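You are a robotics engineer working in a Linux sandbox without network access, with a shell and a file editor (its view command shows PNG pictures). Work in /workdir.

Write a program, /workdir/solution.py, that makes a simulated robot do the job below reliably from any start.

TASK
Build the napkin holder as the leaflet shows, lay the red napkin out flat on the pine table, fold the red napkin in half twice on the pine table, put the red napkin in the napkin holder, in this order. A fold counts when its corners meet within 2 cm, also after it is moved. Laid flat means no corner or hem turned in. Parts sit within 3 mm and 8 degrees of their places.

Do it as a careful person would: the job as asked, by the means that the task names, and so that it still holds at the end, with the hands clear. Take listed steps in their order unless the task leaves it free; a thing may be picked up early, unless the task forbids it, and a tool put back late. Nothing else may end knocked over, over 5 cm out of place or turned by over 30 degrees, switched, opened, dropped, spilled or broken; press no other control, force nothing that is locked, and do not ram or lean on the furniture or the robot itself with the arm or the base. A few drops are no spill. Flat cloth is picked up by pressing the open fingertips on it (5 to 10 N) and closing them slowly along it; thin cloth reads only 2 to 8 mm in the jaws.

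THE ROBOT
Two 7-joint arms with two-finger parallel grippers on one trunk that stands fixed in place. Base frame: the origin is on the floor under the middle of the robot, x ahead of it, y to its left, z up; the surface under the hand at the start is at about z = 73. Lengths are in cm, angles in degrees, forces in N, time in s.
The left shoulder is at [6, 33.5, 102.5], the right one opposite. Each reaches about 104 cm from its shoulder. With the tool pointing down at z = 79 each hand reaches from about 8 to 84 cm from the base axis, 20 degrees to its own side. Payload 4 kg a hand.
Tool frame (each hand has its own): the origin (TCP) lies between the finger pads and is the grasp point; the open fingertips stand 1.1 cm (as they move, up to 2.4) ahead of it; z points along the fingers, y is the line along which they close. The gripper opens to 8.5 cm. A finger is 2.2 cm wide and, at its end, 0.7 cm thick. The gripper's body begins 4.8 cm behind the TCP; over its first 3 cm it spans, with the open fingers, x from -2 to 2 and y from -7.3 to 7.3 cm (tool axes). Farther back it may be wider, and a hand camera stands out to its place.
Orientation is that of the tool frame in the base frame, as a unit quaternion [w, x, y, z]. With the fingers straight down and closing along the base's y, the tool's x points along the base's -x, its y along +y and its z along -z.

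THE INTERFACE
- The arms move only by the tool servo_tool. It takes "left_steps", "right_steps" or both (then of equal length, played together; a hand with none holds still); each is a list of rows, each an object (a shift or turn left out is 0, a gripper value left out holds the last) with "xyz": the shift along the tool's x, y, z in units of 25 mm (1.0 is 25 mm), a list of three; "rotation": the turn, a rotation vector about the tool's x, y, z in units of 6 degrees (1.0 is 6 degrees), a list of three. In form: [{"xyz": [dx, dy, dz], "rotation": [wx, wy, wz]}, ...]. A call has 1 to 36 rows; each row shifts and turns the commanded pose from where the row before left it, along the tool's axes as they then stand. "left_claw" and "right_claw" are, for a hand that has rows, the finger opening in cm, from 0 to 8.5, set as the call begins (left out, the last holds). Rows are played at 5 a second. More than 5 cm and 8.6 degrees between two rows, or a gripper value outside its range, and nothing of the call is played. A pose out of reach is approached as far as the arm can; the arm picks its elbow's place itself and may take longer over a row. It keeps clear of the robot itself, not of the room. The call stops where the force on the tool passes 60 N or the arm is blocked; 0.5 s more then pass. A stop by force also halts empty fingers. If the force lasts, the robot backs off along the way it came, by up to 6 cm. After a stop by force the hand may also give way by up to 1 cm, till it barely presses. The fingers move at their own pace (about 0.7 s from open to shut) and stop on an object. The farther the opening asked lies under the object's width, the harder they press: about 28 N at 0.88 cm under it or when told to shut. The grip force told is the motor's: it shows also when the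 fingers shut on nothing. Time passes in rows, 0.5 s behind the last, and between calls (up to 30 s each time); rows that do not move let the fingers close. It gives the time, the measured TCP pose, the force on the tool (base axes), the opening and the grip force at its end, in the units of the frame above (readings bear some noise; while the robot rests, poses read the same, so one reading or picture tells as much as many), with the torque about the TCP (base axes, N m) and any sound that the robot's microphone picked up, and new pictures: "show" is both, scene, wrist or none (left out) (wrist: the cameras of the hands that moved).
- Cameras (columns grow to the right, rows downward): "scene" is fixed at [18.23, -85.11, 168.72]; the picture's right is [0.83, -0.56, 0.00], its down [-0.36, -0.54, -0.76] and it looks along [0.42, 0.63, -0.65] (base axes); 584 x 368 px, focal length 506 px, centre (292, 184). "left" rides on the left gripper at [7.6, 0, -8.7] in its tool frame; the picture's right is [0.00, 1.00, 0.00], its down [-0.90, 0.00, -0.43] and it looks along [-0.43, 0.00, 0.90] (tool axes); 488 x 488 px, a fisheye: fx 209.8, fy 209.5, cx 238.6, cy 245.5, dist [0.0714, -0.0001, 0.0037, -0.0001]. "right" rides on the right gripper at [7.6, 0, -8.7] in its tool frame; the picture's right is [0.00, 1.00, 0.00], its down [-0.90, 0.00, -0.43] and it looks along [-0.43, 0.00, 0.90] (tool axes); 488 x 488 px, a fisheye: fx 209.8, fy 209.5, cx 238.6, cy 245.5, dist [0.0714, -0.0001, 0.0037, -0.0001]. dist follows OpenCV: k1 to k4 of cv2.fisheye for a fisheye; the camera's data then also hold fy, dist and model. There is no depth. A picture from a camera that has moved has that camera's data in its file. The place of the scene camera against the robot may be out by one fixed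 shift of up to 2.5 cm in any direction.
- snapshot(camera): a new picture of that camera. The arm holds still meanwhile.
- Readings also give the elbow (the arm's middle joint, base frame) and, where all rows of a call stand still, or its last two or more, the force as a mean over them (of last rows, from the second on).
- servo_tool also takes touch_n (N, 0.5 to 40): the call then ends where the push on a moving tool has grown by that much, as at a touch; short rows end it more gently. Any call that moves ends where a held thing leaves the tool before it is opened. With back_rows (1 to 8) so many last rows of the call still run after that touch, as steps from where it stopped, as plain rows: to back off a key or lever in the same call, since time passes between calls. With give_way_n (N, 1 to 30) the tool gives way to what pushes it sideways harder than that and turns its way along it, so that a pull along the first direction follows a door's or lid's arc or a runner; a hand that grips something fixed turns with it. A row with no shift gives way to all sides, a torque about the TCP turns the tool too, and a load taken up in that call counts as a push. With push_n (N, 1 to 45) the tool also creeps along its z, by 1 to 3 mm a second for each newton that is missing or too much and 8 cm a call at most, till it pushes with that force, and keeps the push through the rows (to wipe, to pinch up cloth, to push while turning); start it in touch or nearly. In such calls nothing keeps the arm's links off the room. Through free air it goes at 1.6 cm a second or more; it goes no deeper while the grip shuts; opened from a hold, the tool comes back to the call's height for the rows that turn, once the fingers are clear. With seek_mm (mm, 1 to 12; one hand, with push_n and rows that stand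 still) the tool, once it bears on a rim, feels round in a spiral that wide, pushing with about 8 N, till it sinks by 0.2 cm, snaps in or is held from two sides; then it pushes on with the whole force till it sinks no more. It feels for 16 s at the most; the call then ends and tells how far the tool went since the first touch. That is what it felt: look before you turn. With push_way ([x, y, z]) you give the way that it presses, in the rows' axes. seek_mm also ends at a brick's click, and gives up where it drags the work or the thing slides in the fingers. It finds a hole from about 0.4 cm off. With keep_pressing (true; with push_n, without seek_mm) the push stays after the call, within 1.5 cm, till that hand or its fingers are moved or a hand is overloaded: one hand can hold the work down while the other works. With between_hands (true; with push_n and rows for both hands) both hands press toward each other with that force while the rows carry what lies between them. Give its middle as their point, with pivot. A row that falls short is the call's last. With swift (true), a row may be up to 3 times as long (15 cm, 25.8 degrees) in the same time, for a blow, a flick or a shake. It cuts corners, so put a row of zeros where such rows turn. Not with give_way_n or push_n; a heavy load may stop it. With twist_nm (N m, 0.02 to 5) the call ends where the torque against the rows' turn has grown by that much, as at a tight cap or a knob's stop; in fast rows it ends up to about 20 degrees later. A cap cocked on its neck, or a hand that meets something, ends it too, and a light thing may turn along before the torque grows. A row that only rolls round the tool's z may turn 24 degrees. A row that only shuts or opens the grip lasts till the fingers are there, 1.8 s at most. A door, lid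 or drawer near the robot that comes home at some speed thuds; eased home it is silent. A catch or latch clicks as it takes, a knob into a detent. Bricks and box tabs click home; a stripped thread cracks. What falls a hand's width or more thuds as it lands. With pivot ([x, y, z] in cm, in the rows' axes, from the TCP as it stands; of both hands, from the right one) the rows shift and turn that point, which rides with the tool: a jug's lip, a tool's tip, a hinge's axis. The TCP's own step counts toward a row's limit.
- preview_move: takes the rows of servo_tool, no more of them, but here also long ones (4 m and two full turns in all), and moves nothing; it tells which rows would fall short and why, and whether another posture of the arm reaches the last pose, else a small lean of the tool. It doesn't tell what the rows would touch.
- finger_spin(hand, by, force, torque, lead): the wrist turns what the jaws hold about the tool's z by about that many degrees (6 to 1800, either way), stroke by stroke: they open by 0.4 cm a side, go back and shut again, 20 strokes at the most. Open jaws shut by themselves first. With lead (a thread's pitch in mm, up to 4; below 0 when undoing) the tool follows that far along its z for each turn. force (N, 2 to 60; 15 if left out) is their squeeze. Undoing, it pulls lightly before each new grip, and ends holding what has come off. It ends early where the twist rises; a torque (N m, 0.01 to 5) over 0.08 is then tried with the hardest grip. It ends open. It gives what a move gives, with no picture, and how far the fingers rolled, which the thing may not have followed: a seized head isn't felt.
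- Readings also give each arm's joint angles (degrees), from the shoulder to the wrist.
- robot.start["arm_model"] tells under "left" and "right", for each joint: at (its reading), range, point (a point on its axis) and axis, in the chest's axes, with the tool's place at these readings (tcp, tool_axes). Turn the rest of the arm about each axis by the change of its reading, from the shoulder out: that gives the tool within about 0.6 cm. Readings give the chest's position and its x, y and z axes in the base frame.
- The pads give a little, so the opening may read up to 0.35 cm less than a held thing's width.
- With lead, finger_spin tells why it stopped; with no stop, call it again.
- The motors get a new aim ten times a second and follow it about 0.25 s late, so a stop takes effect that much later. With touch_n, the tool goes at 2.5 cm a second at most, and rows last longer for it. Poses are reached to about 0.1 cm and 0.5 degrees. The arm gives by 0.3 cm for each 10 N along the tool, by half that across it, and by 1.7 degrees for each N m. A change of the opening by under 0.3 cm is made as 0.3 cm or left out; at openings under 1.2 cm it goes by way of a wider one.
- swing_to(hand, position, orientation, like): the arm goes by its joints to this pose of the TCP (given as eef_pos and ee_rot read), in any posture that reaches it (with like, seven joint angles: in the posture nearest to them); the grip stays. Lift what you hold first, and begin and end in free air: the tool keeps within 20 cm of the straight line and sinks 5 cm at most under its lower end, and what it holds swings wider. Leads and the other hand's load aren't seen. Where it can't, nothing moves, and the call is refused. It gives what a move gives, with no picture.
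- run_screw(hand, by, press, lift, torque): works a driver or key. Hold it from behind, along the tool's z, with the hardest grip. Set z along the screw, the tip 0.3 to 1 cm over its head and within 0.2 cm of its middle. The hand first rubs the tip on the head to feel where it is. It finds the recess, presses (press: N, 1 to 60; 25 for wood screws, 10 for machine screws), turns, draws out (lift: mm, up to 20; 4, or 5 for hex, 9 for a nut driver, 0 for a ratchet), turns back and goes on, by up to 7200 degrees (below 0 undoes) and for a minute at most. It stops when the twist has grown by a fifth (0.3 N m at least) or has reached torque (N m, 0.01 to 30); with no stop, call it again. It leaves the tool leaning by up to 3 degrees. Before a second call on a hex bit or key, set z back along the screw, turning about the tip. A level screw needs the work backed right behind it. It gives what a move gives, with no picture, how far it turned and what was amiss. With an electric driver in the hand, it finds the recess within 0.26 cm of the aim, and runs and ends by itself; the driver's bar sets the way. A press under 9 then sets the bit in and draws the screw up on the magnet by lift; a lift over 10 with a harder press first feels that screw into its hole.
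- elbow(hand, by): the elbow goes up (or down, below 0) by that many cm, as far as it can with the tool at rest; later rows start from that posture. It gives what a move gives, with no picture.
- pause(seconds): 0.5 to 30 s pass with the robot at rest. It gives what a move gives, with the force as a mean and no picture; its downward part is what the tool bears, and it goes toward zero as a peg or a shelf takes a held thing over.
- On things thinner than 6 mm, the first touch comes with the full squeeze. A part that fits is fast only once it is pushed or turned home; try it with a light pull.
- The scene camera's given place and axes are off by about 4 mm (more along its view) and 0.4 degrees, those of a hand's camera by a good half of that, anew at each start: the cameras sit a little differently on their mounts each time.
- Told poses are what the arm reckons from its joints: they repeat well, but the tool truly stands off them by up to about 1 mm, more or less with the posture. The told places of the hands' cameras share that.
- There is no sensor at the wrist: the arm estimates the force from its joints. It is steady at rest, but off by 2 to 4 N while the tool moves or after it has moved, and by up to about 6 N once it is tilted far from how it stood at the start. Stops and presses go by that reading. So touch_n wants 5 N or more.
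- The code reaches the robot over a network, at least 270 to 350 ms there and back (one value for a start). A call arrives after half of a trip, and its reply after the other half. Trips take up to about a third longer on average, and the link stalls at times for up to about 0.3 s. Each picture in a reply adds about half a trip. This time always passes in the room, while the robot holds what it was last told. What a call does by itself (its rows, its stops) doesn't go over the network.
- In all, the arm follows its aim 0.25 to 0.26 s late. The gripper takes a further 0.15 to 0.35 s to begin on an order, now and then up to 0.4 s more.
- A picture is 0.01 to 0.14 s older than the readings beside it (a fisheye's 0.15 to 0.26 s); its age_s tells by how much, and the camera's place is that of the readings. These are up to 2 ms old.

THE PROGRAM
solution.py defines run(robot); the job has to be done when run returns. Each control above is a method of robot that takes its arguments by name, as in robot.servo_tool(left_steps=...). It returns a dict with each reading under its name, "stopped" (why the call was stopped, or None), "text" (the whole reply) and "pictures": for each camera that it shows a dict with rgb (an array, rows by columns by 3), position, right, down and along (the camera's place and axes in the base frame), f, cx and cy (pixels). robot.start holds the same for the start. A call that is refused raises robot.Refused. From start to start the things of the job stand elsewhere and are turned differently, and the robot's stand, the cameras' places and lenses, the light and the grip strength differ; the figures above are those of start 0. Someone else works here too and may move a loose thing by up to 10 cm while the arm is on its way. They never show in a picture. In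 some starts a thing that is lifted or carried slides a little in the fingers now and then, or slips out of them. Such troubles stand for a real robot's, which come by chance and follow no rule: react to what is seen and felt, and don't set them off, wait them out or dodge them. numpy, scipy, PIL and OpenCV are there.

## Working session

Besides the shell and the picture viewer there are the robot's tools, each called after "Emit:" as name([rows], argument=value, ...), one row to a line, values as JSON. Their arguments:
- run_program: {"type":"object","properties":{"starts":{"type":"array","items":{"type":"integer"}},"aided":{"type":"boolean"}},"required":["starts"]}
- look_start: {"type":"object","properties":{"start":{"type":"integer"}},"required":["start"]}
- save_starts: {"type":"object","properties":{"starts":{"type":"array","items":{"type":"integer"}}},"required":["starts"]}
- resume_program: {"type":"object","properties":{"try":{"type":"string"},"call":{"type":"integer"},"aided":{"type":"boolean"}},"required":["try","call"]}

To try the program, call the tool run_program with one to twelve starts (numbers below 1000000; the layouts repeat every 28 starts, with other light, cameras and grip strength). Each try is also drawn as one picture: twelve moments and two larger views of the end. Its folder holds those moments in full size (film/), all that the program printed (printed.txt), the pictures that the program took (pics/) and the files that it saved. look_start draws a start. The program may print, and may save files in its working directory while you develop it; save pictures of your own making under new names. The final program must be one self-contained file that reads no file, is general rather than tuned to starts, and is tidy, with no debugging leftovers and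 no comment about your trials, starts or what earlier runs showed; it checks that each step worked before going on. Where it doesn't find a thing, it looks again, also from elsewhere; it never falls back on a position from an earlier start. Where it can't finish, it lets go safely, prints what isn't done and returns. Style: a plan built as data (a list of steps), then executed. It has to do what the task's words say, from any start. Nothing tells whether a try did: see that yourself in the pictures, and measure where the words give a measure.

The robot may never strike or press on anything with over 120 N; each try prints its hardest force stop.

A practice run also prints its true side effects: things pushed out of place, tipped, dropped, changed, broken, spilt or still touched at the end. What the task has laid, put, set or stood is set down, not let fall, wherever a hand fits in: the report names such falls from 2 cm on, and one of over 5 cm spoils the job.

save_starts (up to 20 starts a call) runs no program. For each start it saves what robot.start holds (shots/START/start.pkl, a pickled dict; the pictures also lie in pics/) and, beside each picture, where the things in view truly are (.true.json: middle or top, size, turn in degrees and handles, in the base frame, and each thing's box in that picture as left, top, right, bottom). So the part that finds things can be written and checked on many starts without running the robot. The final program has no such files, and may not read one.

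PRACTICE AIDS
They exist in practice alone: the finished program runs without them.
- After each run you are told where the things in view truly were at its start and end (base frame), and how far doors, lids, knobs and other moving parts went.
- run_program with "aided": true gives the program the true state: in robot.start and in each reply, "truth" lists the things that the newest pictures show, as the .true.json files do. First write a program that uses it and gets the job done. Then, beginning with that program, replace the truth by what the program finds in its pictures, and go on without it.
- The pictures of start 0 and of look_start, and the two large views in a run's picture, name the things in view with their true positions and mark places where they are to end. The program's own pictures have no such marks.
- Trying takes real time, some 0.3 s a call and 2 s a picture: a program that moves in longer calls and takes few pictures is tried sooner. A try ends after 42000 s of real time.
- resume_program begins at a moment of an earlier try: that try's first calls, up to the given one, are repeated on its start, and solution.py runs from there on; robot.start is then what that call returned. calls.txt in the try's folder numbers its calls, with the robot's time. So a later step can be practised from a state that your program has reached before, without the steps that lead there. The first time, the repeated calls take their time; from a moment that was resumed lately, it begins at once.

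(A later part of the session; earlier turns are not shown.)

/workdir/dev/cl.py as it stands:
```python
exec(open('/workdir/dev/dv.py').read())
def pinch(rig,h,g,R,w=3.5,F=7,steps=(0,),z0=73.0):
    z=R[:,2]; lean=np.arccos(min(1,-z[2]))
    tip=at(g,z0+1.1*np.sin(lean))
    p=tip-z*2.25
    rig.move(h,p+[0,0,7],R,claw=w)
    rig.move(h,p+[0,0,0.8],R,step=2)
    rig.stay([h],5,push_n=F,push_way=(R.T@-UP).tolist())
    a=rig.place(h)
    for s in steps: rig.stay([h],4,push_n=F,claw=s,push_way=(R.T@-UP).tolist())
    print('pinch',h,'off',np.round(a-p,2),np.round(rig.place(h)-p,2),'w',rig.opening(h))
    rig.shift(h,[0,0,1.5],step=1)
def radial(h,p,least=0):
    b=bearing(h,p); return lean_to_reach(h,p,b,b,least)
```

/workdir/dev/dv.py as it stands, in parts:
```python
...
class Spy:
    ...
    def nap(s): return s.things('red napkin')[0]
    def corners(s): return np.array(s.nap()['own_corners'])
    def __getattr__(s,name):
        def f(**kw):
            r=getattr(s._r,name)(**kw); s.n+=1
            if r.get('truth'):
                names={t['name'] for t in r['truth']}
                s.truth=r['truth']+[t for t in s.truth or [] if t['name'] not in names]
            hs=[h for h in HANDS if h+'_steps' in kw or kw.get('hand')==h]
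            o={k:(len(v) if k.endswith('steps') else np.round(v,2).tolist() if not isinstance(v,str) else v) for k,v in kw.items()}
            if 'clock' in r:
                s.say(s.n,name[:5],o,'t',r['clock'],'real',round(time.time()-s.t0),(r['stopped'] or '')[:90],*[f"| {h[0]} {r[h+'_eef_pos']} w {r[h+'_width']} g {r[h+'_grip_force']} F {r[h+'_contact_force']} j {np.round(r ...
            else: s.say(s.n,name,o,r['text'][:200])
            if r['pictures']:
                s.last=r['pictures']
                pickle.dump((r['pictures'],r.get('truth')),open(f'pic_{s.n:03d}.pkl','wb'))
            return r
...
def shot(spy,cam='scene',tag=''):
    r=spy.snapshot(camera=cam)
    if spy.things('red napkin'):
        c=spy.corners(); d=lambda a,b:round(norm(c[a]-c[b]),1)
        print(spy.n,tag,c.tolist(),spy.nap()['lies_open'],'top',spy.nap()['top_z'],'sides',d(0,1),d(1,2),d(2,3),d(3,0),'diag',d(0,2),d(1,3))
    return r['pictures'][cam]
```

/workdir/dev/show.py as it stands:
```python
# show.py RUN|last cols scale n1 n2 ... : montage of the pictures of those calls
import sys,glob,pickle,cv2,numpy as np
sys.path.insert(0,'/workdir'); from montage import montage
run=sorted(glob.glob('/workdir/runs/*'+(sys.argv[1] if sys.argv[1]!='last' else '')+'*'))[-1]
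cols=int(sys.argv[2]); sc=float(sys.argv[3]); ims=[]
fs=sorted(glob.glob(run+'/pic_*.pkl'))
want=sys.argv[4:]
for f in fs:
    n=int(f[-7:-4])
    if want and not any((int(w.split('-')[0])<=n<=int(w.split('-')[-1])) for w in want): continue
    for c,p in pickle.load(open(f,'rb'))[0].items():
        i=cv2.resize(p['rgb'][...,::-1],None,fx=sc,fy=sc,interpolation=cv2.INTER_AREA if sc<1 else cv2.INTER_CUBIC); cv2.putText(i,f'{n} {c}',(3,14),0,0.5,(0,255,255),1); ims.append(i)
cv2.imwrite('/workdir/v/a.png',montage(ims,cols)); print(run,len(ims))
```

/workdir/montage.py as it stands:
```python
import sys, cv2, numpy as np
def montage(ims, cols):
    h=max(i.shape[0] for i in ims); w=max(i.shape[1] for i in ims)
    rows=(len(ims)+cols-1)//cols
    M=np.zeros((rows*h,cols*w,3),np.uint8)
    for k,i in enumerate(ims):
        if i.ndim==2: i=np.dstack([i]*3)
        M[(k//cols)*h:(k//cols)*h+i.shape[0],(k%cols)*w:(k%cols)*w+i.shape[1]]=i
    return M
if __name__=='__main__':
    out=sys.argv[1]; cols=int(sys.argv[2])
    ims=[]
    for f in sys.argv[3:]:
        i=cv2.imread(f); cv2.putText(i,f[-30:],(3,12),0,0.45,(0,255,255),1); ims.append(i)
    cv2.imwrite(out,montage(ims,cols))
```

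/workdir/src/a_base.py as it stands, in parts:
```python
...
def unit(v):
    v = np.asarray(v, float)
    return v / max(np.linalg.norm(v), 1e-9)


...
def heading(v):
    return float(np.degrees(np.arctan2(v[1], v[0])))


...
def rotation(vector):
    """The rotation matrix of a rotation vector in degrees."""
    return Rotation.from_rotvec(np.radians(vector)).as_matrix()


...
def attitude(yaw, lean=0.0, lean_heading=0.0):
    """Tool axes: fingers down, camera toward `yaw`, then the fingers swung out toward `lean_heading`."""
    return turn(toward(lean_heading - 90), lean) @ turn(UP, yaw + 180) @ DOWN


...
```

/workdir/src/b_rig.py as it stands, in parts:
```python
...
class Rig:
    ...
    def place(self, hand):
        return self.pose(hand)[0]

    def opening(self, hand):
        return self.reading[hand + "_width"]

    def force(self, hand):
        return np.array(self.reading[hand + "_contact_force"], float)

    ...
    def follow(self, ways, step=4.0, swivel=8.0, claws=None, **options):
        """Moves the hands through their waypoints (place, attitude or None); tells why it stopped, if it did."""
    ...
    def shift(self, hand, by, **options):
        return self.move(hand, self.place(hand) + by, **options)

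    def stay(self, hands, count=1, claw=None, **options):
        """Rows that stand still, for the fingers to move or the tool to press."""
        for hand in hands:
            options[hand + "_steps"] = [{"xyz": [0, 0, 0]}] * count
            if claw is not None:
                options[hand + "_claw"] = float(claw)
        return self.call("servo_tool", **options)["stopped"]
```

View /workdir/v/a.png

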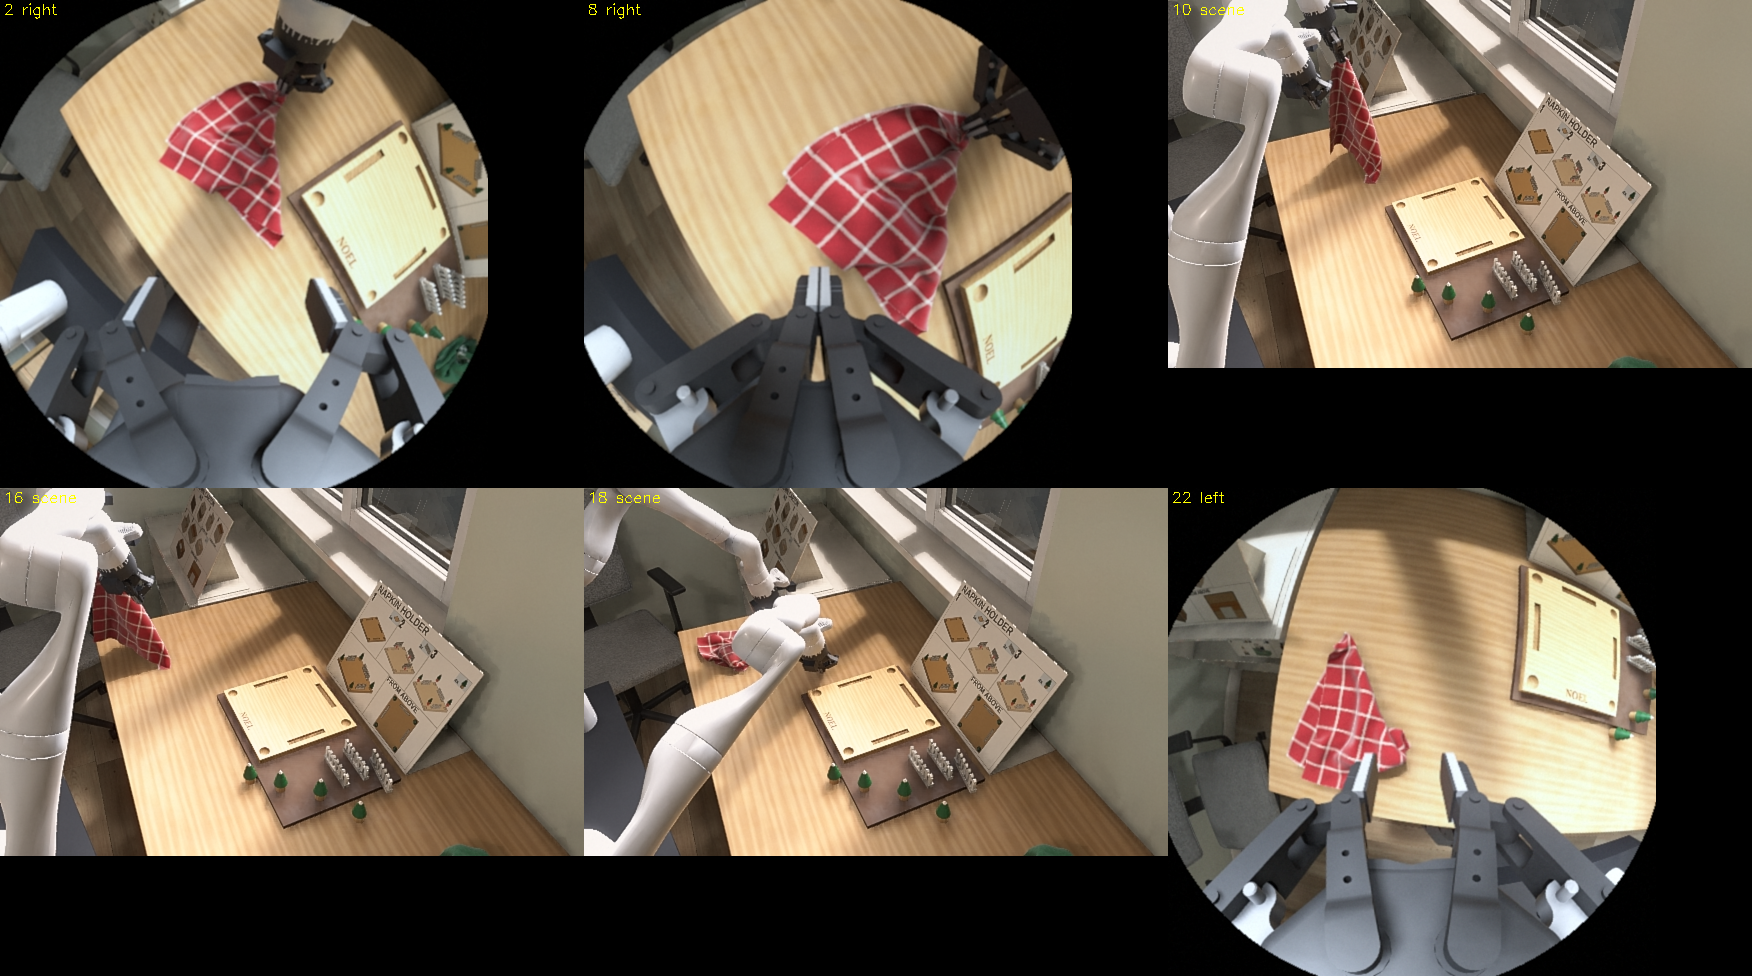

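```bash
cd /workdir; cut -c1-330 runs/008_start0/log.txt | head -12
```

```text
1 servo {'left_steps': 4} t 33.9 real 5  | l [72.09, 25.01, 77.1] w 0.15 g 27.6 F [0.4, -0.9, -1.3] j [6, 64, -1, 50, 1, 66, -8]
2 snapshot {'camera': 'right'} taken
3 servo {'right_steps': 7, 'right_claw': 3.5} t 36.2 real 12  | r [48.85, 24.01, 88.24] w 3.52 g 0.0 F [-1.1, -0.2, -1.8] j [39, 59, -40, 53, 39, 64, -19]
4 servo {'right_steps': 7} t 37.2 real 15  | r [48.83, 23.93, 88.22] w 3.52 g 0.0 F [-0.8, 0.5, -1.8] j [39, 59, -40, 53, 39, 64, -20]
5 servo {'push_n': 7, 'push_way': [-0.24, 0.0, 0.97], 'right_steps': 5} t 39.0 real 19  | r [48.79, 23.91, 86.4] w 3.52 g 0.1 F [-1.7, 0.6, -0.9] j [39, 60, -39, 55, 39, 62, -20]
6 servo {'push_n': 7, 'push_way': [-0.24, 0.0, 0.97], 'right_steps': 4, 'right_claw': 0.0} t 41.2 real 24  | r [48.91, 23.94, 84.98] w 0.0 g 21.2 F [-0.4, 0.4, 0.4] j [39, 60, -38, 56, 39, 60, -21]
7 servo {'right_steps': 2} t 42.4 real 27  | r [48.89, 23.95, 86.58] w 0.0 g 20.5 F [-0.8, 1.3, -2.8] j [39, 59, -39, 55, 39, 62, -20]
8 snapshot {'camera': 'right'} taken
9 servo {'left_steps': 14, 'right_steps': 14} t 46.4 real 39  | l [61.94, 36.05, 107.9] w 0.15 g 27.9 F [1.2, -1.7, -1.5] j [-5, 24, -2, 72, 0, 70, 3] | r [47.97, 17.94, 107.9] w 0.0 g 20.7 F [-0.8, 0.4, -2.2] j [31, 37, -42, 62, 33, 66, -25]
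10 snapshot {'camera': 'scene'} taken
11 servo {'left_steps': 7, 'right_steps': 7} t 49.0 real 47  | l [45.0, 39.97, 107.98] w 0.15 g 27.8 F [1.7, -1.3, -1.6] j [-13, 1, -1, 101, -4, 63, 14] | r [44.98, 16.09, 108.06] w 0.0 g 21.5 F [-0.3, -0.1, -2.5] j [30, 32, -42, 70, 32, 63, -28]
12 servo {'left_steps': 1, 'right_steps': 1} t 50.0 real 50  | l [44.99, 41.04, 108.02] w 0.15 g 27.6 F [1.5, -0.7, -1.3] j [-15, 2, 0, 101, -4, 63, 17] | r [45.04, 15.97, 107.95] w 0.0 g 21.3 F [-1.1, 1.3, -1.6] j [30, 32, -42, 71, 32, 63, -28]
```

```bash
cd /workdir; python3 - <<'E'
s=open('dev/dv.py').read()
s=s.replace("""*[f'{k}={v}' for k,v in r.items() if 'sound' in k or 'heard' in k])""","""*['## '+l[:200] for l in r['text'].split('\\n') if not l.startswith(('clock','left_','right_','chest','left joints allow','right joints allow','stopped in row'))])""")
open('dev/dv.py','w').write(s)
E
cat > solution.py <<'E'
exec(open('/workdir/dev/cl.py').read())
def run(robot):
    spy=Spy(robot); rig=Rig(spy)
    rig.stay(['left'],3,claw=4); rig.shift('left',[0,0,12])
    shot(spy,'right')
    c=spy.corners(); m=np.array(spy.nap()['centre'])
    g=c[1][:2]+2.8*unit((m-c[1])[:2])
    pinch(rig,'right',g,radial('right',at(g,75.3)))
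    g=c[2][:2]+2.3*unit((m-c[2])[:2])
    pinch(rig,'left',g,radial('left',at(g,75.3)))
    shot(spy,'left')
    def both(l,r): return {'left':[(p,attitude(0,15,0)) for p in l],'right':[(p,attitude(45,25,45)) for p in r]}
    rig.follow(both([[48,38,108]],[[48,16,108]]),step=2.5)
    shot(spy,'scene')
    for w in (24,25,26,27,28):
        rig.follow(both([[45,16+w,108]],[[45,16,108]]),step=2.5)
        print(w,rig.force('left'),rig.force('right'),rig.opening('left'),rig.opening('right'))
    shot(spy,'scene')
    w=26
    way=[(36,106),(40,100),(60,80),(64,77),(68,76)]
    rig.follow(both([[x,16+w,z] for x,z in way],[[x,16,z] for x,z in way]),step=2)
    shot(spy,'scene')
    rig.stay(HANDS,4,claw=4)
    rig.follow({h:[(rig.place(h)+[0,0,10],None)] for h in HANDS})
    rig.follow({'left':[([48,30,100],attitude(0,20))],'right':[([45,-30,100],attitude(20,10))]})
    shot(spy,'left')
E
```

```text
(no output)
```

Emit:
resume_program(try="007_start0", call=12, aided=true)

```text
start 0: the program ran to its end; ended at 89 s after 28 calls; force stops 0; side effects: none; picture: runs/009_start0/film.png
truly, at the start (base frame, cm): napkin holder middle [71.3, -5.6, 75.0], turned -99.0 degrees; long picket fence middle [77.6, -35.0, 76.3], turned 72.0 degrees; long picket fence middle [74.9, -29.2, 76.3], turned -99.0 degrees; long picket fence middle [69.8, -28.4, 76.3], turned -99.0 degrees; turned green tree middle [62.5, -31.9, 77.4], turned 30.0 degrees; turned green tree middle [66.7, -40.5, 76.2], turned 153.0 degrees; turned green tree middle [52.2, -18.6, 76.2], turned 127.0 degrees; turned green tree middle [56.4, -25.2, 77.4], turned 179.0 degrees; red napkin middle [89.1, 25.2, 74.4], its own corners [[91.4, 28.7, 73.1], [98.2, 23.6, 74.1],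 [93.4, 14.5, 73.3], [77.2, 32.9, 73.2]], 34% lying open; pine table top [64.9, -26.4, 73.0], turned -100.0 degrees; napkin holder top [71.3, -5.6, 75.8], turned -99.0 degrees; brown project board middle [70.0, -13.8, 73.6], turned -99.0 degrees
truly, at the end (base frame, cm): napkin holder middle [71.3, -5.6, 75.0], turned -99.0 degrees; long picket fence middle [77.6, -35.0, 76.3], turned 72.0 degrees; long picket fence middle [74.9, -29.2, 76.3], turned -99.0 degrees; long picket fence middle [69.8, -28.4, 76.3], turned -99.0 degrees; turned green tree middle [62.5, -31.9, 77.4], turned 30.0 degrees; turned green tree middle [66.7, -40.5, 76.2], turned 153.0 degrees; turned green tree middle [52.2, -18.6, 76.2], turned 127.0 degrees; turned green tree middle [56.4, -25.2, 77.4], turned 179.0 degrees; red napkin middle [58.8, 30.9, 73.5], its own corners [[42.3, 16.9, 73.1], [70.1, 15.4, 73.1], [66.0, 40.8, 75.0], [46.9, 48.1, 73.2]], 80% lying open; pine table top [64.9, -26.4, 73.0], turned -100.0 degrees; napkin holder top [71.3, -5.6, 75.8], turned -99.0 degrees; brown project board middle [70.0, -13.8, 73.6], turned -99.0 degrees
3  [[48.6, 31.5, 73.7], [51.5, 6.0, 73.5], [45.8, 30.6, 73.1], [72.2, 40.7, 73.1]] 0.46 top 76.4 sides 25.7 25.3 28.3 25.3 diag 3.0 40.4
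pinch right off [ 0.02 -0.04  0.15] [0.11 0.09 0.27] w 0.4
pinch left off [0.01 0.01 0.16] [ 0.09 -0.06  0.27] w 0.28
14  [[47.9, 30.8, 73.1], [52.1, 8.1, 75.1], [45.6, 30.1, 75.4], [72.2, 40.5, 73.1]] 0.44 top 76.3 sides 23.2 22.9 28.7 26.2 diag 3.3 38.2
16  [[43.6, 14.3, 81.8], [48.0, 16.0, 106.6], [46.2, 38.1, 106.2], [48.8, 42.4, 82.1]] 0.18 top 108.1 sides 25.2 22.2 24.6 28.6 diag 34.2 36.0
24 [ 0.8 -1.3 -0.8] [-0.1  0.7 -2. ] 0.2 0.2
25 [ 0.3 -5.  -0.5] [-0.4  3.5 -1.9] 0.2 0.2
26 [ 1.2 -1.4  0.8] [-1.   1.6 -1.4] 0.2 0.2
27 [ 1.3 -0.7 -0.1] [-1.5  0.8 -2.3] 0.2 0.2
28 [ 1.8 -3.6 -0.7] [-1.   3.5 -0.6] 0.2 0.2
22  [[44.1, 16.8, 79.5], [45.0, 16.2, 106.6], [43.1, 44.1, 106.1], [47.6, 47.5, 81.7]] 0.12 top 107.3 sides 27.1 28.0 25.0 31.0 diag 38.1 40.1
24  [[42.3, 16.8, 73.1], [68.0, 15.8, 74.5], [66.0, 42.3, 74.1], [46.9, 48.1, 73.2]] 0.79 top 76.1 sides 25.8 26.6 20.0 31.6 diag 34.8 38.6
28  [[42.3, 16.9, 73.1], [70.1, 15.4, 73.1], [66.0, 40.8, 75.0], [46.9, 48.1, 73.2]] 0.8 top 76.1 sides 27.8 25.8 20.5 31.5 diag 33.7 40.1
```

```bash
cd /workdir; python3 dev/show.py last 3 1; grep '##' $(ls -d runs/*|tail -1)/log.txt | sed 's/ .*t [0-9.]* real.*| [lr]//' | cut -c1-400
```

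```text
/workdir/runs/009_start0 6
```

View /workdir/v/a.png

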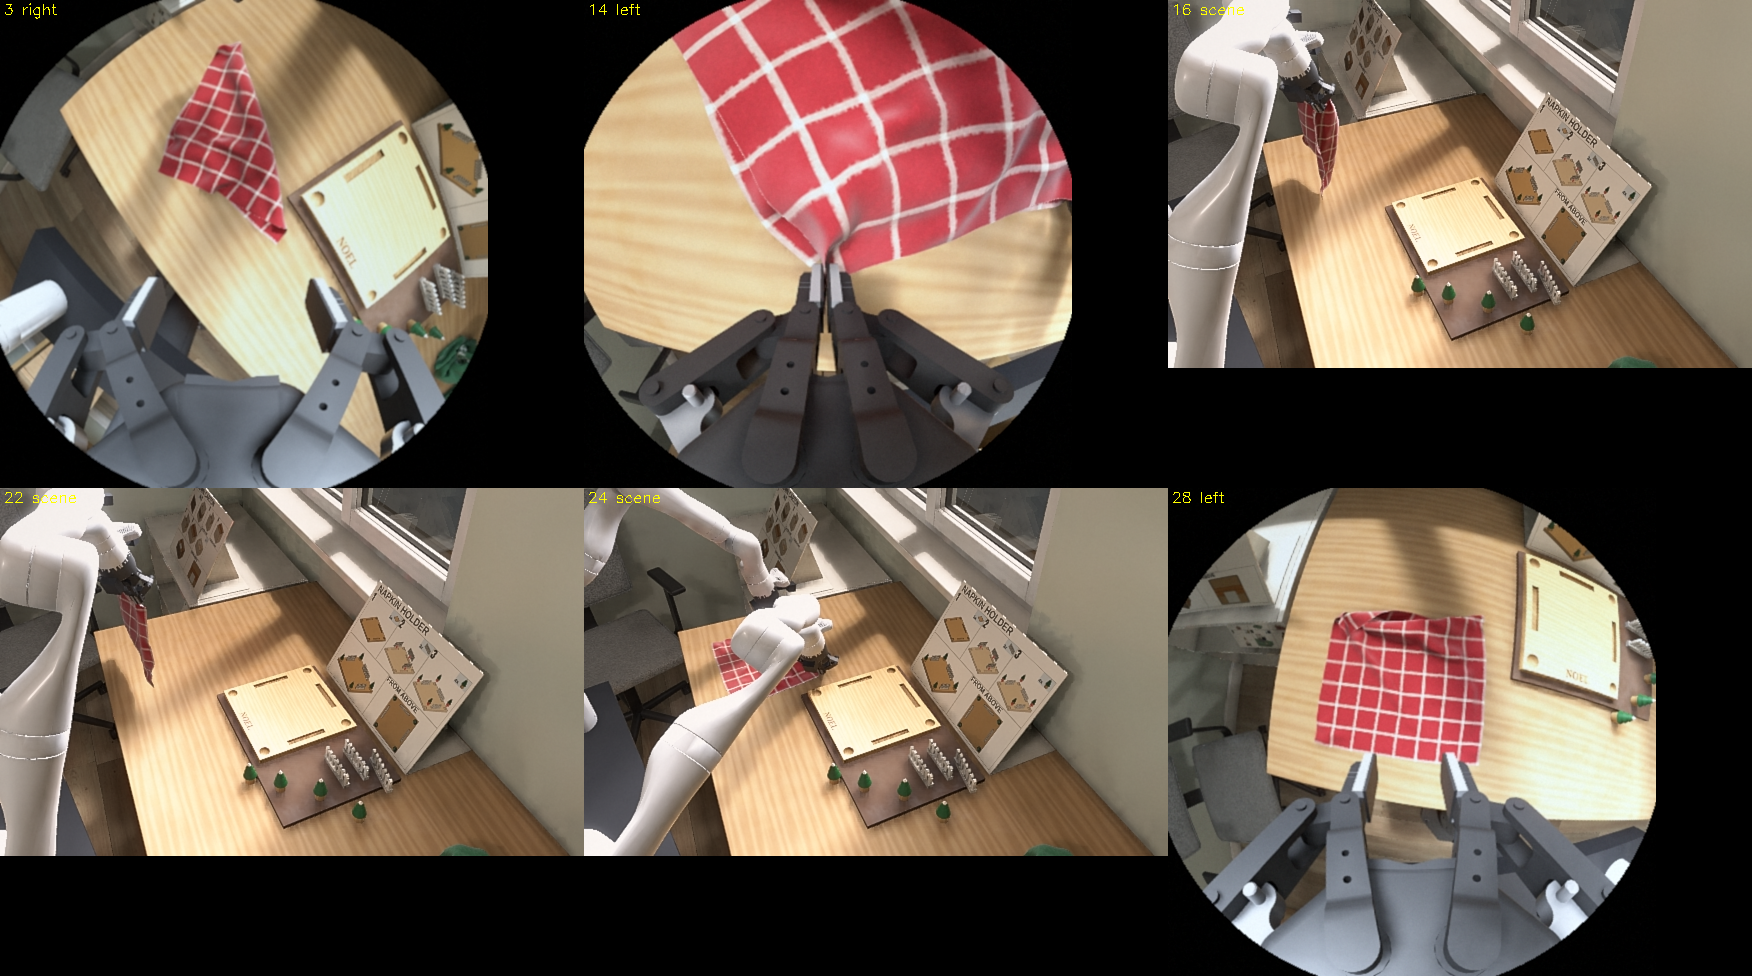

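```bash
cd /workdir; cat > src/c_view.py <<'E'


# ---------------------------------------------------------------- pictures

class View:
    """A hand camera's picture. `mount` corrects the camera's told place (cm) and axes (degrees)."""

    def __init__(self, picture, mount=np.zeros(6)):
        self.picture = picture
        self.rgb = np.asarray(picture["rgb"], np.float32)
        self.focal = np.array([picture["f"], picture["fy"]])
        self.centre = np.array([picture["cx"], picture["cy"]])
        self.distortion = np.asarray(picture["dist"], float)
        self.set_mount(mount)

    def set_mount(self, mount):
        told = np.column_stack([self.picture[key] for key in ("right", "down", "along")])
        left, _, right = np.linalg.svd(told)
        self.origin = np.asarray(self.picture["position"], float) + told @ mount[:3]
        self.axes = left @ right @ rotation(mount[3:])

    def project(self, points):
        local = (np.asarray(points, float) - self.origin) @ self.axes
        radius = np.maximum(np.hypot(local[..., 0], local[..., 1]), 1e-9)
        angle = np.arctan2(radius, local[..., 2])
        bent = angle * np.polyval(np.r_[self.distortion[::-1], 1.0], angle * angle)
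        return local[..., :2] * (bent / radius)[..., None] * self.focal + self.centre

    def rays(self, pixels):
        flat = (np.asarray(pixels, float) - self.centre) / self.focal
        bent = np.maximum(np.hypot(flat[..., 0], flat[..., 1]), 1e-9)
        angle = bent
        for _ in range(8):
            angle = bent / np.polyval(np.r_[self.distortion[::-1], 1.0], angle * angle)
        local = np.concatenate([flat * (np.sin(angle) / bent)[..., None], np.cos(angle)[..., None]], -1)
        return local @ self.axes.T

    def on_level(self, pixels, z):
        rays = self.rays(pixels)
        return self.origin + rays * ((z - self.origin[2]) / np.minimum(rays[..., 2], -1e-3))[..., None]

    def sample(self, image, points):
        """The image's values where these points are seen."""
        pixels = self.project(points).astype(np.float32)
        flat = pixels.reshape(-1, 2)
        padded = np.resize(flat, (-(-len(flat) // 1024), 1024, 2))
        values = cv2.remap(image, padded, None, cv2.INTER_LINEAR)
        return values.reshape(-1, *image.shape[2:])[:len(flat)].reshape(pixels.shape[:-1] + image.shape[2:])


class Grid:
    """Square cells on a level plane; rows run along x, columns along y."""

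    def __init__(self, middle, half_size, cell):
        self.cell = cell
        self.corner = np.asarray(middle, float)[:2] - half_size
        self.shape = (int(2 * half_size / cell) + 1,) * 2

    def points(self, z):
        xy = self.xy(np.stack(np.indices(self.shape), -1))
        return np.concatenate([xy, np.full(self.shape + (1,), z)], -1)

    def xy(self, cells):
        return self.corner + np.asarray(cells, float) * self.cell

    def cells(self, xy):
        return (np.asarray(xy, float)[..., :2] - self.corner) / self.cell
E
cat >> dev/cl.py <<'E'
def top(pic,mid,half=24,cell=0.1,z=73.1):
    v=View(pic); return v.sample(v.rgb,Grid(mid,half,cell).points(z)).astype(np.uint8)[::-1,::-1,::-1].copy()
def look(spy,rig,tag,mid=(55,31)):
    rig.follow({'left':[([mid[0]-9,mid[1],100],attitude(0,20))],'right':[([45,-15,100],attitude(20,10))]},claws={'left':8.5})
    cv2.imwrite(f'top_{spy.n+1:03d}.png',top(shot(spy,'left',tag),mid))
E
cat > dev/tops.sh <<'E'
cd /workdir; python3 - "$@" <<'P'
import sys,glob,cv2
sys.path.insert(0,'/workdir'); from montage import montage
n=int(sys.argv[1]) if len(sys.argv)>1 else 1
cols=int(sys.argv[2]) if len(sys.argv)>2 else 4
sc=float(sys.argv[3]) if len(sys.argv)>3 else 0.8
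ims=[]
for r in sorted(glob.glob('runs/*'))[-n:]:
    for f in sorted(glob.glob(r+'/top_*.png')):
        i=cv2.resize(cv2.imread(f),None,fx=sc,fy=sc,interpolation=cv2.INTER_AREA); cv2.putText(i,r[5:]+' '+f.split('top_')[1][:-4],(3,14),0,0.5,(255,0,0),1); ims.append(i)
cv2.imwrite('v/a.png',montage(ims,min(cols,len(ims))))
P
E
cat > solution.py <<'E'
exec(open('/workdir/dev/cl.py').read())
def run(robot):
    spy=Spy(robot); rig=Rig(spy)
    look(spy,rig,'before')
    c=spy.corners()[:,:2]
    e=unit(c[3]-c[0]); n=np.array([e[1],-e[0]])   # n points into the cloth
    yaw=heading(n)
    G={'right':c[0]+2.2*e+1.5*n,'left':c[3]-2.2*e+1.5*n}
    for h in ('right','left'): pinch(rig,h,G[h],attitude(yaw))
    shot(spy,'left')
    def both(way): return {h:[(at(G[h]+a*n+(e if h=='left' else -e)*0.8,z),attitude(yaw,l*(1.0 if h=='right' else 0.3),50)) for a,z,l in way] for h in HANDS}
    rig.follow(both([(8,95,15),(18,108,35),(24,108,40)]),step=2.5)
    shot(spy,'scene')
    rig.follow(both([(22,102,35),(4,80,5),(0,77,0),(-3,76,0)]),step=2)
    shot(spy,'left')
    rig.stay(HANDS,4,claw=3.5)
    rig.follow({h:[(rig.place(h)+[0,0,10],None)] for h in HANDS})
    look(spy,rig,'after')
E
```

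```text
(no output)
```

Emit:
resume_program(try="009_start0", call=39, aided=true)

```text
start 0: the program ran to its end; ended at 138 s after 21 calls; force stops 0; side effects: none; picture: runs/010_start0/film.png
truly, at the start (base frame, cm): napkin holder middle [71.3, -5.6, 75.0], turned -99.0 degrees; long picket fence middle [77.6, -35.0, 76.3], turned 72.0 degrees; long picket fence middle [74.9, -29.2, 76.3], turned -99.0 degrees; long picket fence middle [69.8, -28.4, 76.3], turned -99.0 degrees; turned green tree middle [62.5, -31.9, 77.4], turned 30.0 degrees; turned green tree middle [66.7, -40.5, 76.2], turned 153.0 degrees; turned green tree middle [52.2, -18.6, 76.2], turned 127.0 degrees; turned green tree middle [56.4, -25.2, 77.4], turned 179.0 degrees; red napkin middle [89.1, 25.2, 74.4], its own corners [[91.4, 28.7, 73.1], [98.2, 23.6, 74.1], [93.4, 14.5, 73.3], [77.2, 32.9, 73.2]], 34% lying open; pine table top [64.9, -26.4, 73.0], turned -100.0 degrees; napkin holder top [71.3, -5.6, 75.8], turned -99.0 degrees; brown project board middle [70.0, -13.8, 73.6], turned -99.0 degrees
truly, at the end (base frame, cm): napkin holder middle [71.3, -5.6, 75.0], turned -99.0 degrees; long picket fence middle [77.6, -35.0, 76.3], turned 72.0 degrees; long picket fence middle [74.9, -29.2, 76.3], turned -99.0 degrees; long picket fence middle [69.8, -28.4, 76.3], turned -99.0 degrees; turned green tree middle [62.5, -31.9, 77.4], turned 30.0 degrees; turned green tree middle [66.7, -40.5, 76.2], turned 153.0 degrees; turned green tree middle [52.2, -18.6, 76.2], turned 127.0 degrees; turned green tree middle [56.4, -25.2, 77.4], turned 179.0 degrees; red napkin middle [55.5, 30.9, 73.3], its own corners [[39.3, 17.2, 73.1], [66.2,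 15.4, 73.1], [71.9, 44.8, 74.1], [42.4, 46.9, 75.1]], 92% lying open; pine table top [64.9, -26.4, 73.0], turned -100.0 degrees; napkin holder top [71.3, -5.6, 75.8], turned -99.0 degrees; brown project board middle [70.0, -13.8, 73.6], turned -99.0 degrees
2 before [[42.3, 16.9, 73.1], [70.1, 15.4, 73.1], [66.0, 40.8, 75.0], [46.9, 48.1, 73.2]] 0.8 top 76.1 sides 27.8 25.8 20.5 31.5 diag 33.7 40.1
pinch right off [0.01 0.11 0.15] [0.04 0.22 0.25] w 0.45
pinch left off [ 0.06 -0.06  0.13] [ 0.1  -0.26  0.25] w 0.15
13  [[42.6, 18.2, 73.3], [68.6, 14.8, 73.1], [66.7, 39.3, 76.5], [46.2, 45.9, 76.3]] 0.78 top 76.6 sides 26.2 24.8 21.5 28.1 diag 32.2 38.5
15  [[67.7, 16.1, 104.5], [68.6, 15.6, 80.6], [73.2, 45.4, 81.5], [70.3, 43.1, 107.5]] 0.19 top 107.5 sides 23.9 30.2 26.3 27.3 diag 37.7 38.5
17  [[39.8, 18.5, 73.2], [66.2, 15.4, 73.1], [71.9, 44.8, 74.1], [43.2, 46.9, 75.5]] 0.89 top 75.5 sides 26.6 30.0 28.8 28.7 diag 41.5 39.1
21 after [[39.3, 17.2, 73.1], [66.2, 15.4, 73.1], [71.9, 44.8, 74.1], [42.4, 46.9, 75.1]] 0.92 top 75.1 sides 27.0 30.0 29.6 29.9 diag 42.7 39.5
```

```bash
cd /workdir; tail -3 runs/009_start0/calls.txt; python3 dev/show.py last 5 0.8; cp v/a.png v/b.png; bash dev/tops.sh 1 4 1.5
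```

```text
38 84.7 s servo_tool
39 88.4 s servo_tool
40 88.7 s snapshot
/workdir/runs/010_start0 5
```

View /workdir/v/a.png

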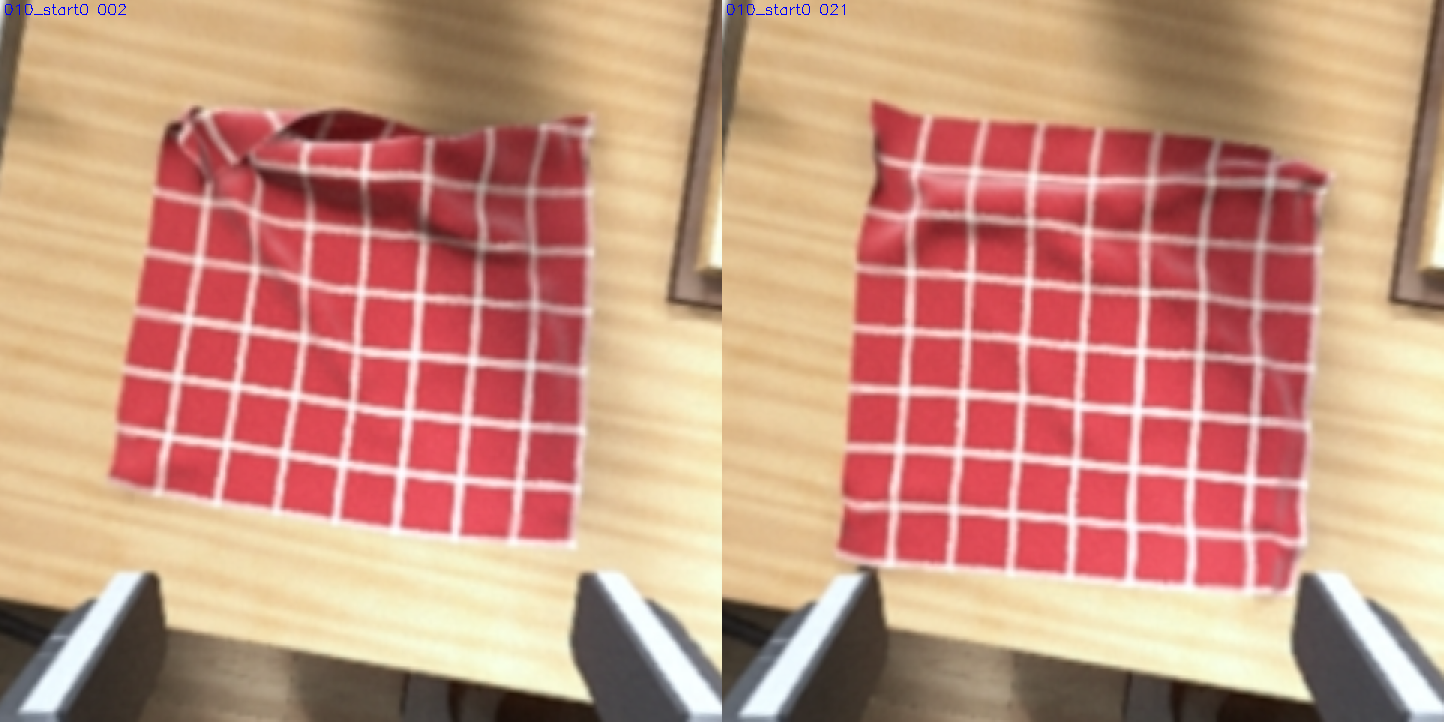

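View /workdir/v/b.png

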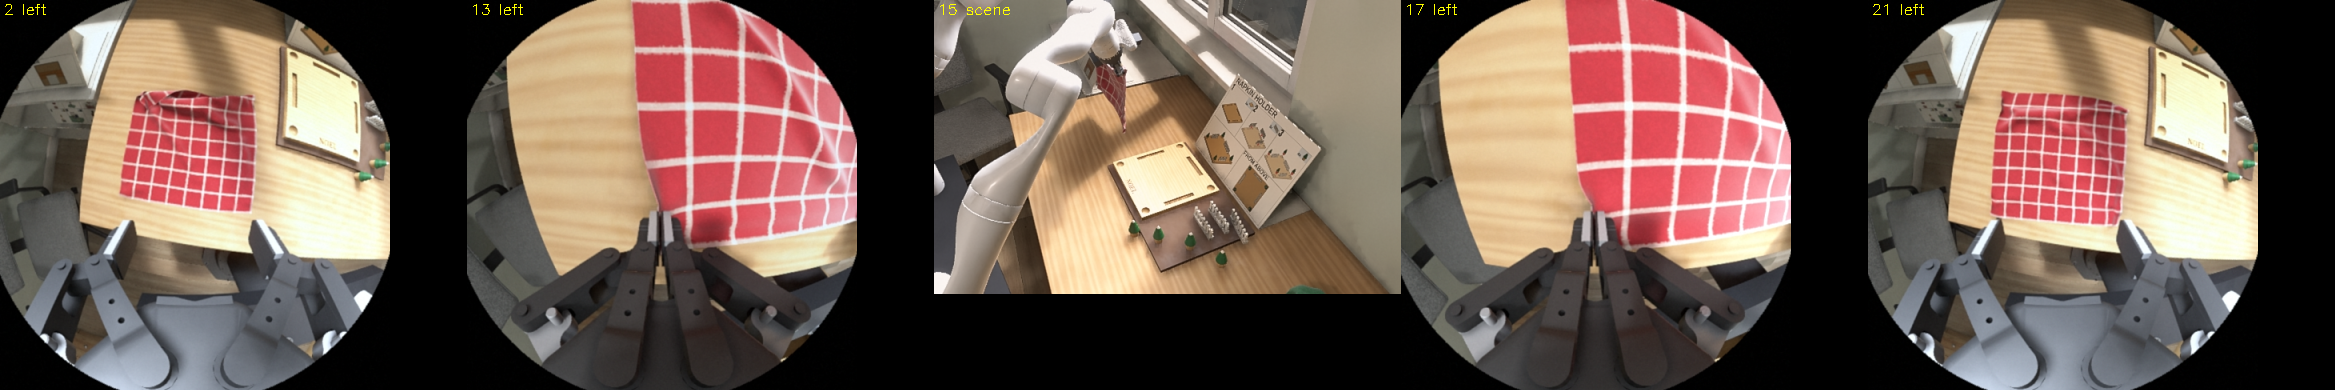

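```bash
cd /workdir; ls runs; cut -c1-300 runs/010_start0/log.txt | sed -n 11,21p; tail -22 runs/010_start0/calls.txt | tr '\n' ';'
```

```text
003_start26
004_start0
005_start0
006_start0
007_start0
007_start1
007_start2
008_start0
009_start0
010_start0
11 servo {'push_n': 7, 'push_way': [0.0, 0.0, 1.0], 'left_steps': 4, 'left_claw': 0.0} t 114.8 real 56  | l [48.16, 45.44, 75.5] w 0.15 g 28.0 F [-0.1, -3.0, 7.2] j [-14, 42, 5, 108, -7, 30, 32]
12 servo {'left_steps': 2} t 116.0 real 60  | l [47.96, 45.54, 76.7] w 0.15 g 27.7 F [0.3, -3.4, -0.3] j [-13, 41, 5, 108, -6, 32, 31]
13 snapshot {'camera': 'left'} taken
14 servo {'left_steps': 19, 'right_steps': 19} t 121.1 real 77  | l [71.95, 42.7, 108.12] w 0.15 g 27.9 F [0.3, -6.1, 0.3] j [-2, 48, 10, 27, 0, 96, 17] | r [67.66, 14.91, 107.87] w 0.2 g 27.3 F [-1.5, 7.8, -2.1] j [18, 46, -40, 52, 27, 50, -57]
15 snapshot {'camera': 'scene'} taken
16 servo {'left_steps': 24, 'right_steps': 24} t 127.2 real 98  | l [45.02, 46.63, 75.96] w 0.15 g 27.9 F [0.0, -15.0, -0.8] j [-17, 40, 4, 113, -5, 28, 33] | r [41.25, 19.09, 76.33] w 0.2 g 27.9 F [1.2, 14.5, -1.0] j [43, 62, -28, 64, 29, 59, -81]
17 snapshot {'camera': 'left'} taken
18 servo {'left_steps': 4, 'left_claw': 3.5, 'right_steps': 4, 'right_claw': 3.5} t 131.9 real 109  | l [44.86, 46.31, 75.8] w 3.48 g 0.1 F [0.7, -1.2, -1.3] j [-16, 40, 4, 114, -5, 26, 32] | r [41.2, 19.42, 76.51] w 3.48 g 0.1 F [-0.1, 0.6, -1.6] j [43, 62, -28, 64, 28, 58, -81]
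19 servo {'left_steps': 3, 'right_steps': 3} t 134.0 real 111  | l [45.22, 47.53, 85.98] w 3.48 g 0.0 F [2.2, -0.4, -1.8] j [-16, 28, 5, 108, -3, 44, 31] | r [41.41, 18.47, 85.85] w 3.48 g 0.0 F [-0.9, 0.7, -1.4] j [45, 55, -26, 59, 22, 70, -76]
20 servo {'left_steps': 10, 'right_steps': 10, 'left_claw': 8.5} t 137.6 real 113  | l [46.05, 31.05, 100.04] w 8.53 g 0.0 F [0.8, 1.0, -0.4] j [4, 3, 1, 116, 2, 41, -5] | r [44.87, -14.85, 100.12] w 3.48 g 0.1 F [-0.9, 1.3, -2.7] j [-2, 17, -38, 100, 19, 59, -24]
21 snapshot {'camera': 'left'} taken
39 88.4 s servo_tool;40 90.8 s servo_tool;41 91.0 s snapshot;42 94.1 s servo_tool;43 96.4 s servo_tool;44 98.2 s servo_tool;45 104.6 s servo_tool;46 106.4 s servo_tool;47 109.2 s servo_tool;48 110.8 s servo_tool;49 112.6 s servo_tool;50 114.8 s servo_tool;51 116.0 s servo_tool;52 116.2 s snapshot;53 121.1 s servo_tool;54 121.4 s snapshot;55 127.2 s servo_tool;56 127.4 s snapshot;57 131.9 s servo_tool;58 134.0 s servo_tool;59 137.6 s servo_tool;60 137.8 s snapshot;
```

```bash
cd /workdir; cat > solution.py <<'E'
exec(open('/workdir/dev/cl.py').read())
def run(robot):
    spy=Spy(robot); rig=Rig(spy)
    e=unit((rig.place('left')-rig.place('right'))*[1,1,0]); n=np.array([e[1],-e[0],0])
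    def by(ds,**kw): return rig.follow({h:[(rig.place(h)+a*n+z*UP,None) for a,z in ds] for h in HANDS},**kw)
    by([(-15,6)],step=2.5)
    shot(spy,'scene','moved')
    spy.pause(seconds=3)
    shot(spy,'scene','waited')
    for k in range(2):
        by([(0,10),(0,10),(0,0),(0,0),(0,10),(0,10),(0,0)],step=12,swift=True)
        shot(spy,'scene','flick')
    by([(12,0),(12,0),(0,0),(0,0),(12,0),(12,0),(0,0)],step=13,swift=True)
    shot(spy,'scene','flick2')
    spy.pause(seconds=2)
    shot(spy,'scene','waited')
    by([(22,-6),(22,-10),(4,-32),(-12,-36)],step=2)
    shot(spy,'scene','laid')
    rig.stay(HANDS,4,claw=3.5)
    rig.follow({h:[(rig.place(h)+[0,0,10],None)] for h in HANDS})
    look(spy,rig,'after')
E
```

```text
(no output)
```

Emit:
resume_program(try="010_start0", call=53, aided=true)

```text
start 0: the program crashed; ended at 132 s after 5 calls; force stops 0; side effects: napkin is still touched; picture: runs/011_start0/film.png
truly, at the start (base frame, cm): napkin holder middle [71.3, -5.6, 75.0], turned -99.0 degrees; long picket fence middle [77.6, -35.0, 76.3], turned 72.0 degrees; long picket fence middle [74.9, -29.2, 76.3], turned -99.0 degrees; long picket fence middle [69.8, -28.4, 76.3], turned -99.0 degrees; turned green tree middle [62.5, -31.9, 77.4], turned 30.0 degrees; turned green tree middle [66.7, -40.5, 76.2], turned 153.0 degrees; turned green tree middle [52.2, -18.6, 76.2], turned 127.0 degrees; turned green tree middle [56.4, -25.2, 77.4], turned 179.0 degrees; red napkin middle [89.1, 25.2, 74.4], its own corners [[91.4, 28.7, 73.1], [98.2, 23.6, 74.1], [93.4, 14.5, 73.3], [77.2, 32.9, 73.2]], 34% lying open; pine table top [64.9, -26.4, 73.0], turned -100.0 degrees; napkin holder top [71.3, -5.6, 75.8], turned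 -99.0 degrees; brown project board middle [70.0, -13.8, 73.6], turned -99.0 degrees
truly, at the end (base frame, cm): napkin holder middle [71.3, -5.6, 75.0], turned -99.0 degrees; long picket fence middle [77.6, -35.0, 76.3], turned 72.0 degrees; long picket fence middle [74.9, -29.2, 76.3], turned -99.0 degrees; long picket fence middle [69.8, -28.4, 76.3], turned -99.0 degrees; turned green tree middle [62.5, -31.9, 77.4], turned 30.0 degrees; turned green tree middle [66.7, -40.5, 76.2], turned 153.0 degrees; turned green tree middle [52.2, -18.6, 76.2], turned 127.0 degrees; turned green tree middle [56.4, -25.2, 77.4], turned 179.0 degrees; red napkin middle [57.9, 31.7, 101.1], its own corners [[52.9, 18.4, 110.4], [54.6, 17.8, 86.5], [58.7, 47.7, 87.6], [55.4, 45.3, 113.5]], 20% lying open; pine table top [64.9, -26.4, 73.0], turned -100.0 degrees; napkin holder top [71.3, -5.6, 75.8], turned -99.0 degrees
2 moved [[52.9, 18.3, 110.4], [53.8, 17.9, 86.5], [57.6, 47.7, 87.6], [55.4, 45.3, 113.5]] 0.2 top 113.5 sides 23.9 30.1 26.1 27.3 diag 37.5 38.5
4 waited [[52.9, 18.3, 110.4], [54.5, 17.7, 86.4], [58.4, 47.7, 87.5], [55.4, 45.3, 113.5]] 0.2 top 113.5 sides 24.1 30.3 26.3 27.3 diag 37.7 38.7
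Traceback (most recent call last):
  File "solution.py", line 11, in run
    by([(0,10),(0,10),(0,0),(0,0),(0,10),(0,10),(0,0)],step=12,swift=True)
    ~~^^^^^^^^^^^^^^^^^^^^^^^^^^^^^^^^^^^^^^^^^^^^^^^^^^^^^^^^^^^^^^^^^^^^
  File "solution.py", line 5, in by
    def by(ds,**kw): return rig.follow({h:[(rig.place(h)+a*n+z*UP,None) for a,z in ds] for h in HANDS},**kw)
                            ~~~~~~~~~~^^^^^^^^^^^^^^^^^^^^^^^^^^^^^^^^^^^^^^^^^^^^^^^^^^^^^^^^^^^^^^^^^^^^^^
  File "/workdir/src/b_rig.py", line 74, in follow
    stopped = self.call("servo_tool", **steps, **claws, **options)["stopped"]
              ~~~~~~~~~^^^^^^^^^^^^^^^^^^^^^^^^^^^^^^^^^^^^^^^^^^^
  File "/workdir/src/b_rig.py", line 14, in call
    reply = getattr(self.robot, control)(**arguments)
  File "<string>", line 18, in f
numpy._core._exceptions._UFuncOutputCastingError: Cannot cast ufunc 'multiply' output from dtype('float64') to dtype('bool') with casting rule 'same_kind'
```

```bash
cd /workdir; python3 - <<'E'
import glob,pickle,cv2,numpy as np
from montage import montage
r=sorted(glob.glob('runs/*'))[-1]; ims=[]
for f in sorted(glob.glob(r+'/pic_*.pkl')):
    P=pickle.load(open(f,'rb'))[0]
    if 'scene' in P: ims.append(cv2.resize(P['scene']['rgb'][:240,60:300,::-1],None,fx=1.6,fy=1.6))
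ims+= [cv2.resize(cv2.imread(f),(384,384)) for f in glob.glob(r+'/top_*')]
cv2.imwrite('v/a.png',montage(ims,4))
E
```

```text
(no output)
```

View /workdir/v/a.png

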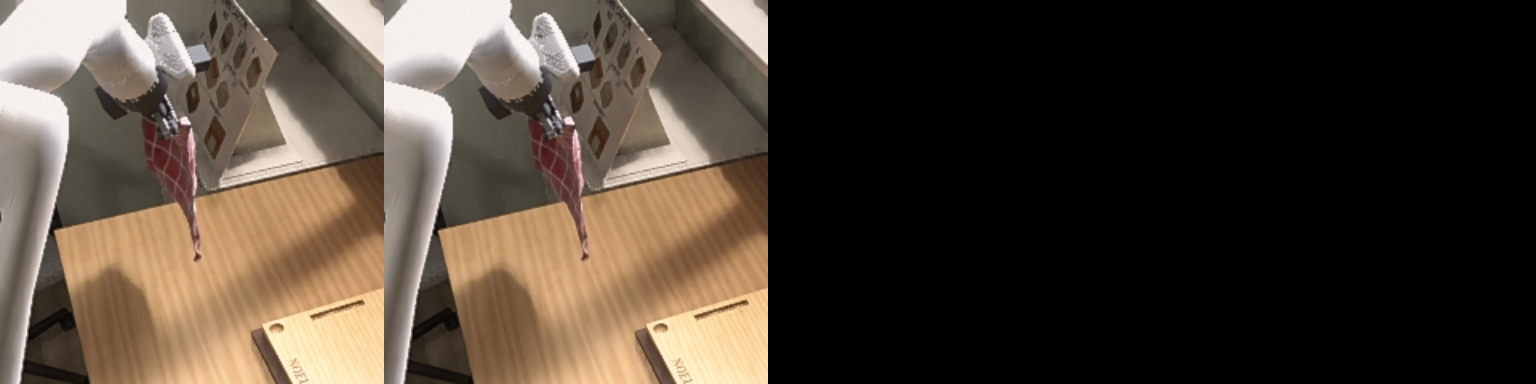

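```bash
cd /workdir; sed -i 's/if not isinstance(v,str) else v/if not isinstance(v,(str,bool)) else v/' dev/dv.py; cat > dev/scn.sh <<'E'
cd /workdir; python3 - <<'P'
import glob,pickle,cv2,numpy as np
from montage import montage
r=sorted(glob.glob('runs/*'))[-1]; ims=[]
for f in sorted(glob.glob(r+'/pic_*.pkl')):
    P=pickle.load(open(f,'rb'))[0]
    if 'scene' in P: ims.append(cv2.resize(P['scene']['rgb'][:240,60:300,::-1],None,fx=1.6,fy=1.6))
ims+= [cv2.resize(cv2.imread(f),(384,384)) for f in sorted(glob.glob(r+'/top_*'))]
cv2.imwrite('v/a.png',montage(ims,4))
P
E
```

```text
(no output)
```

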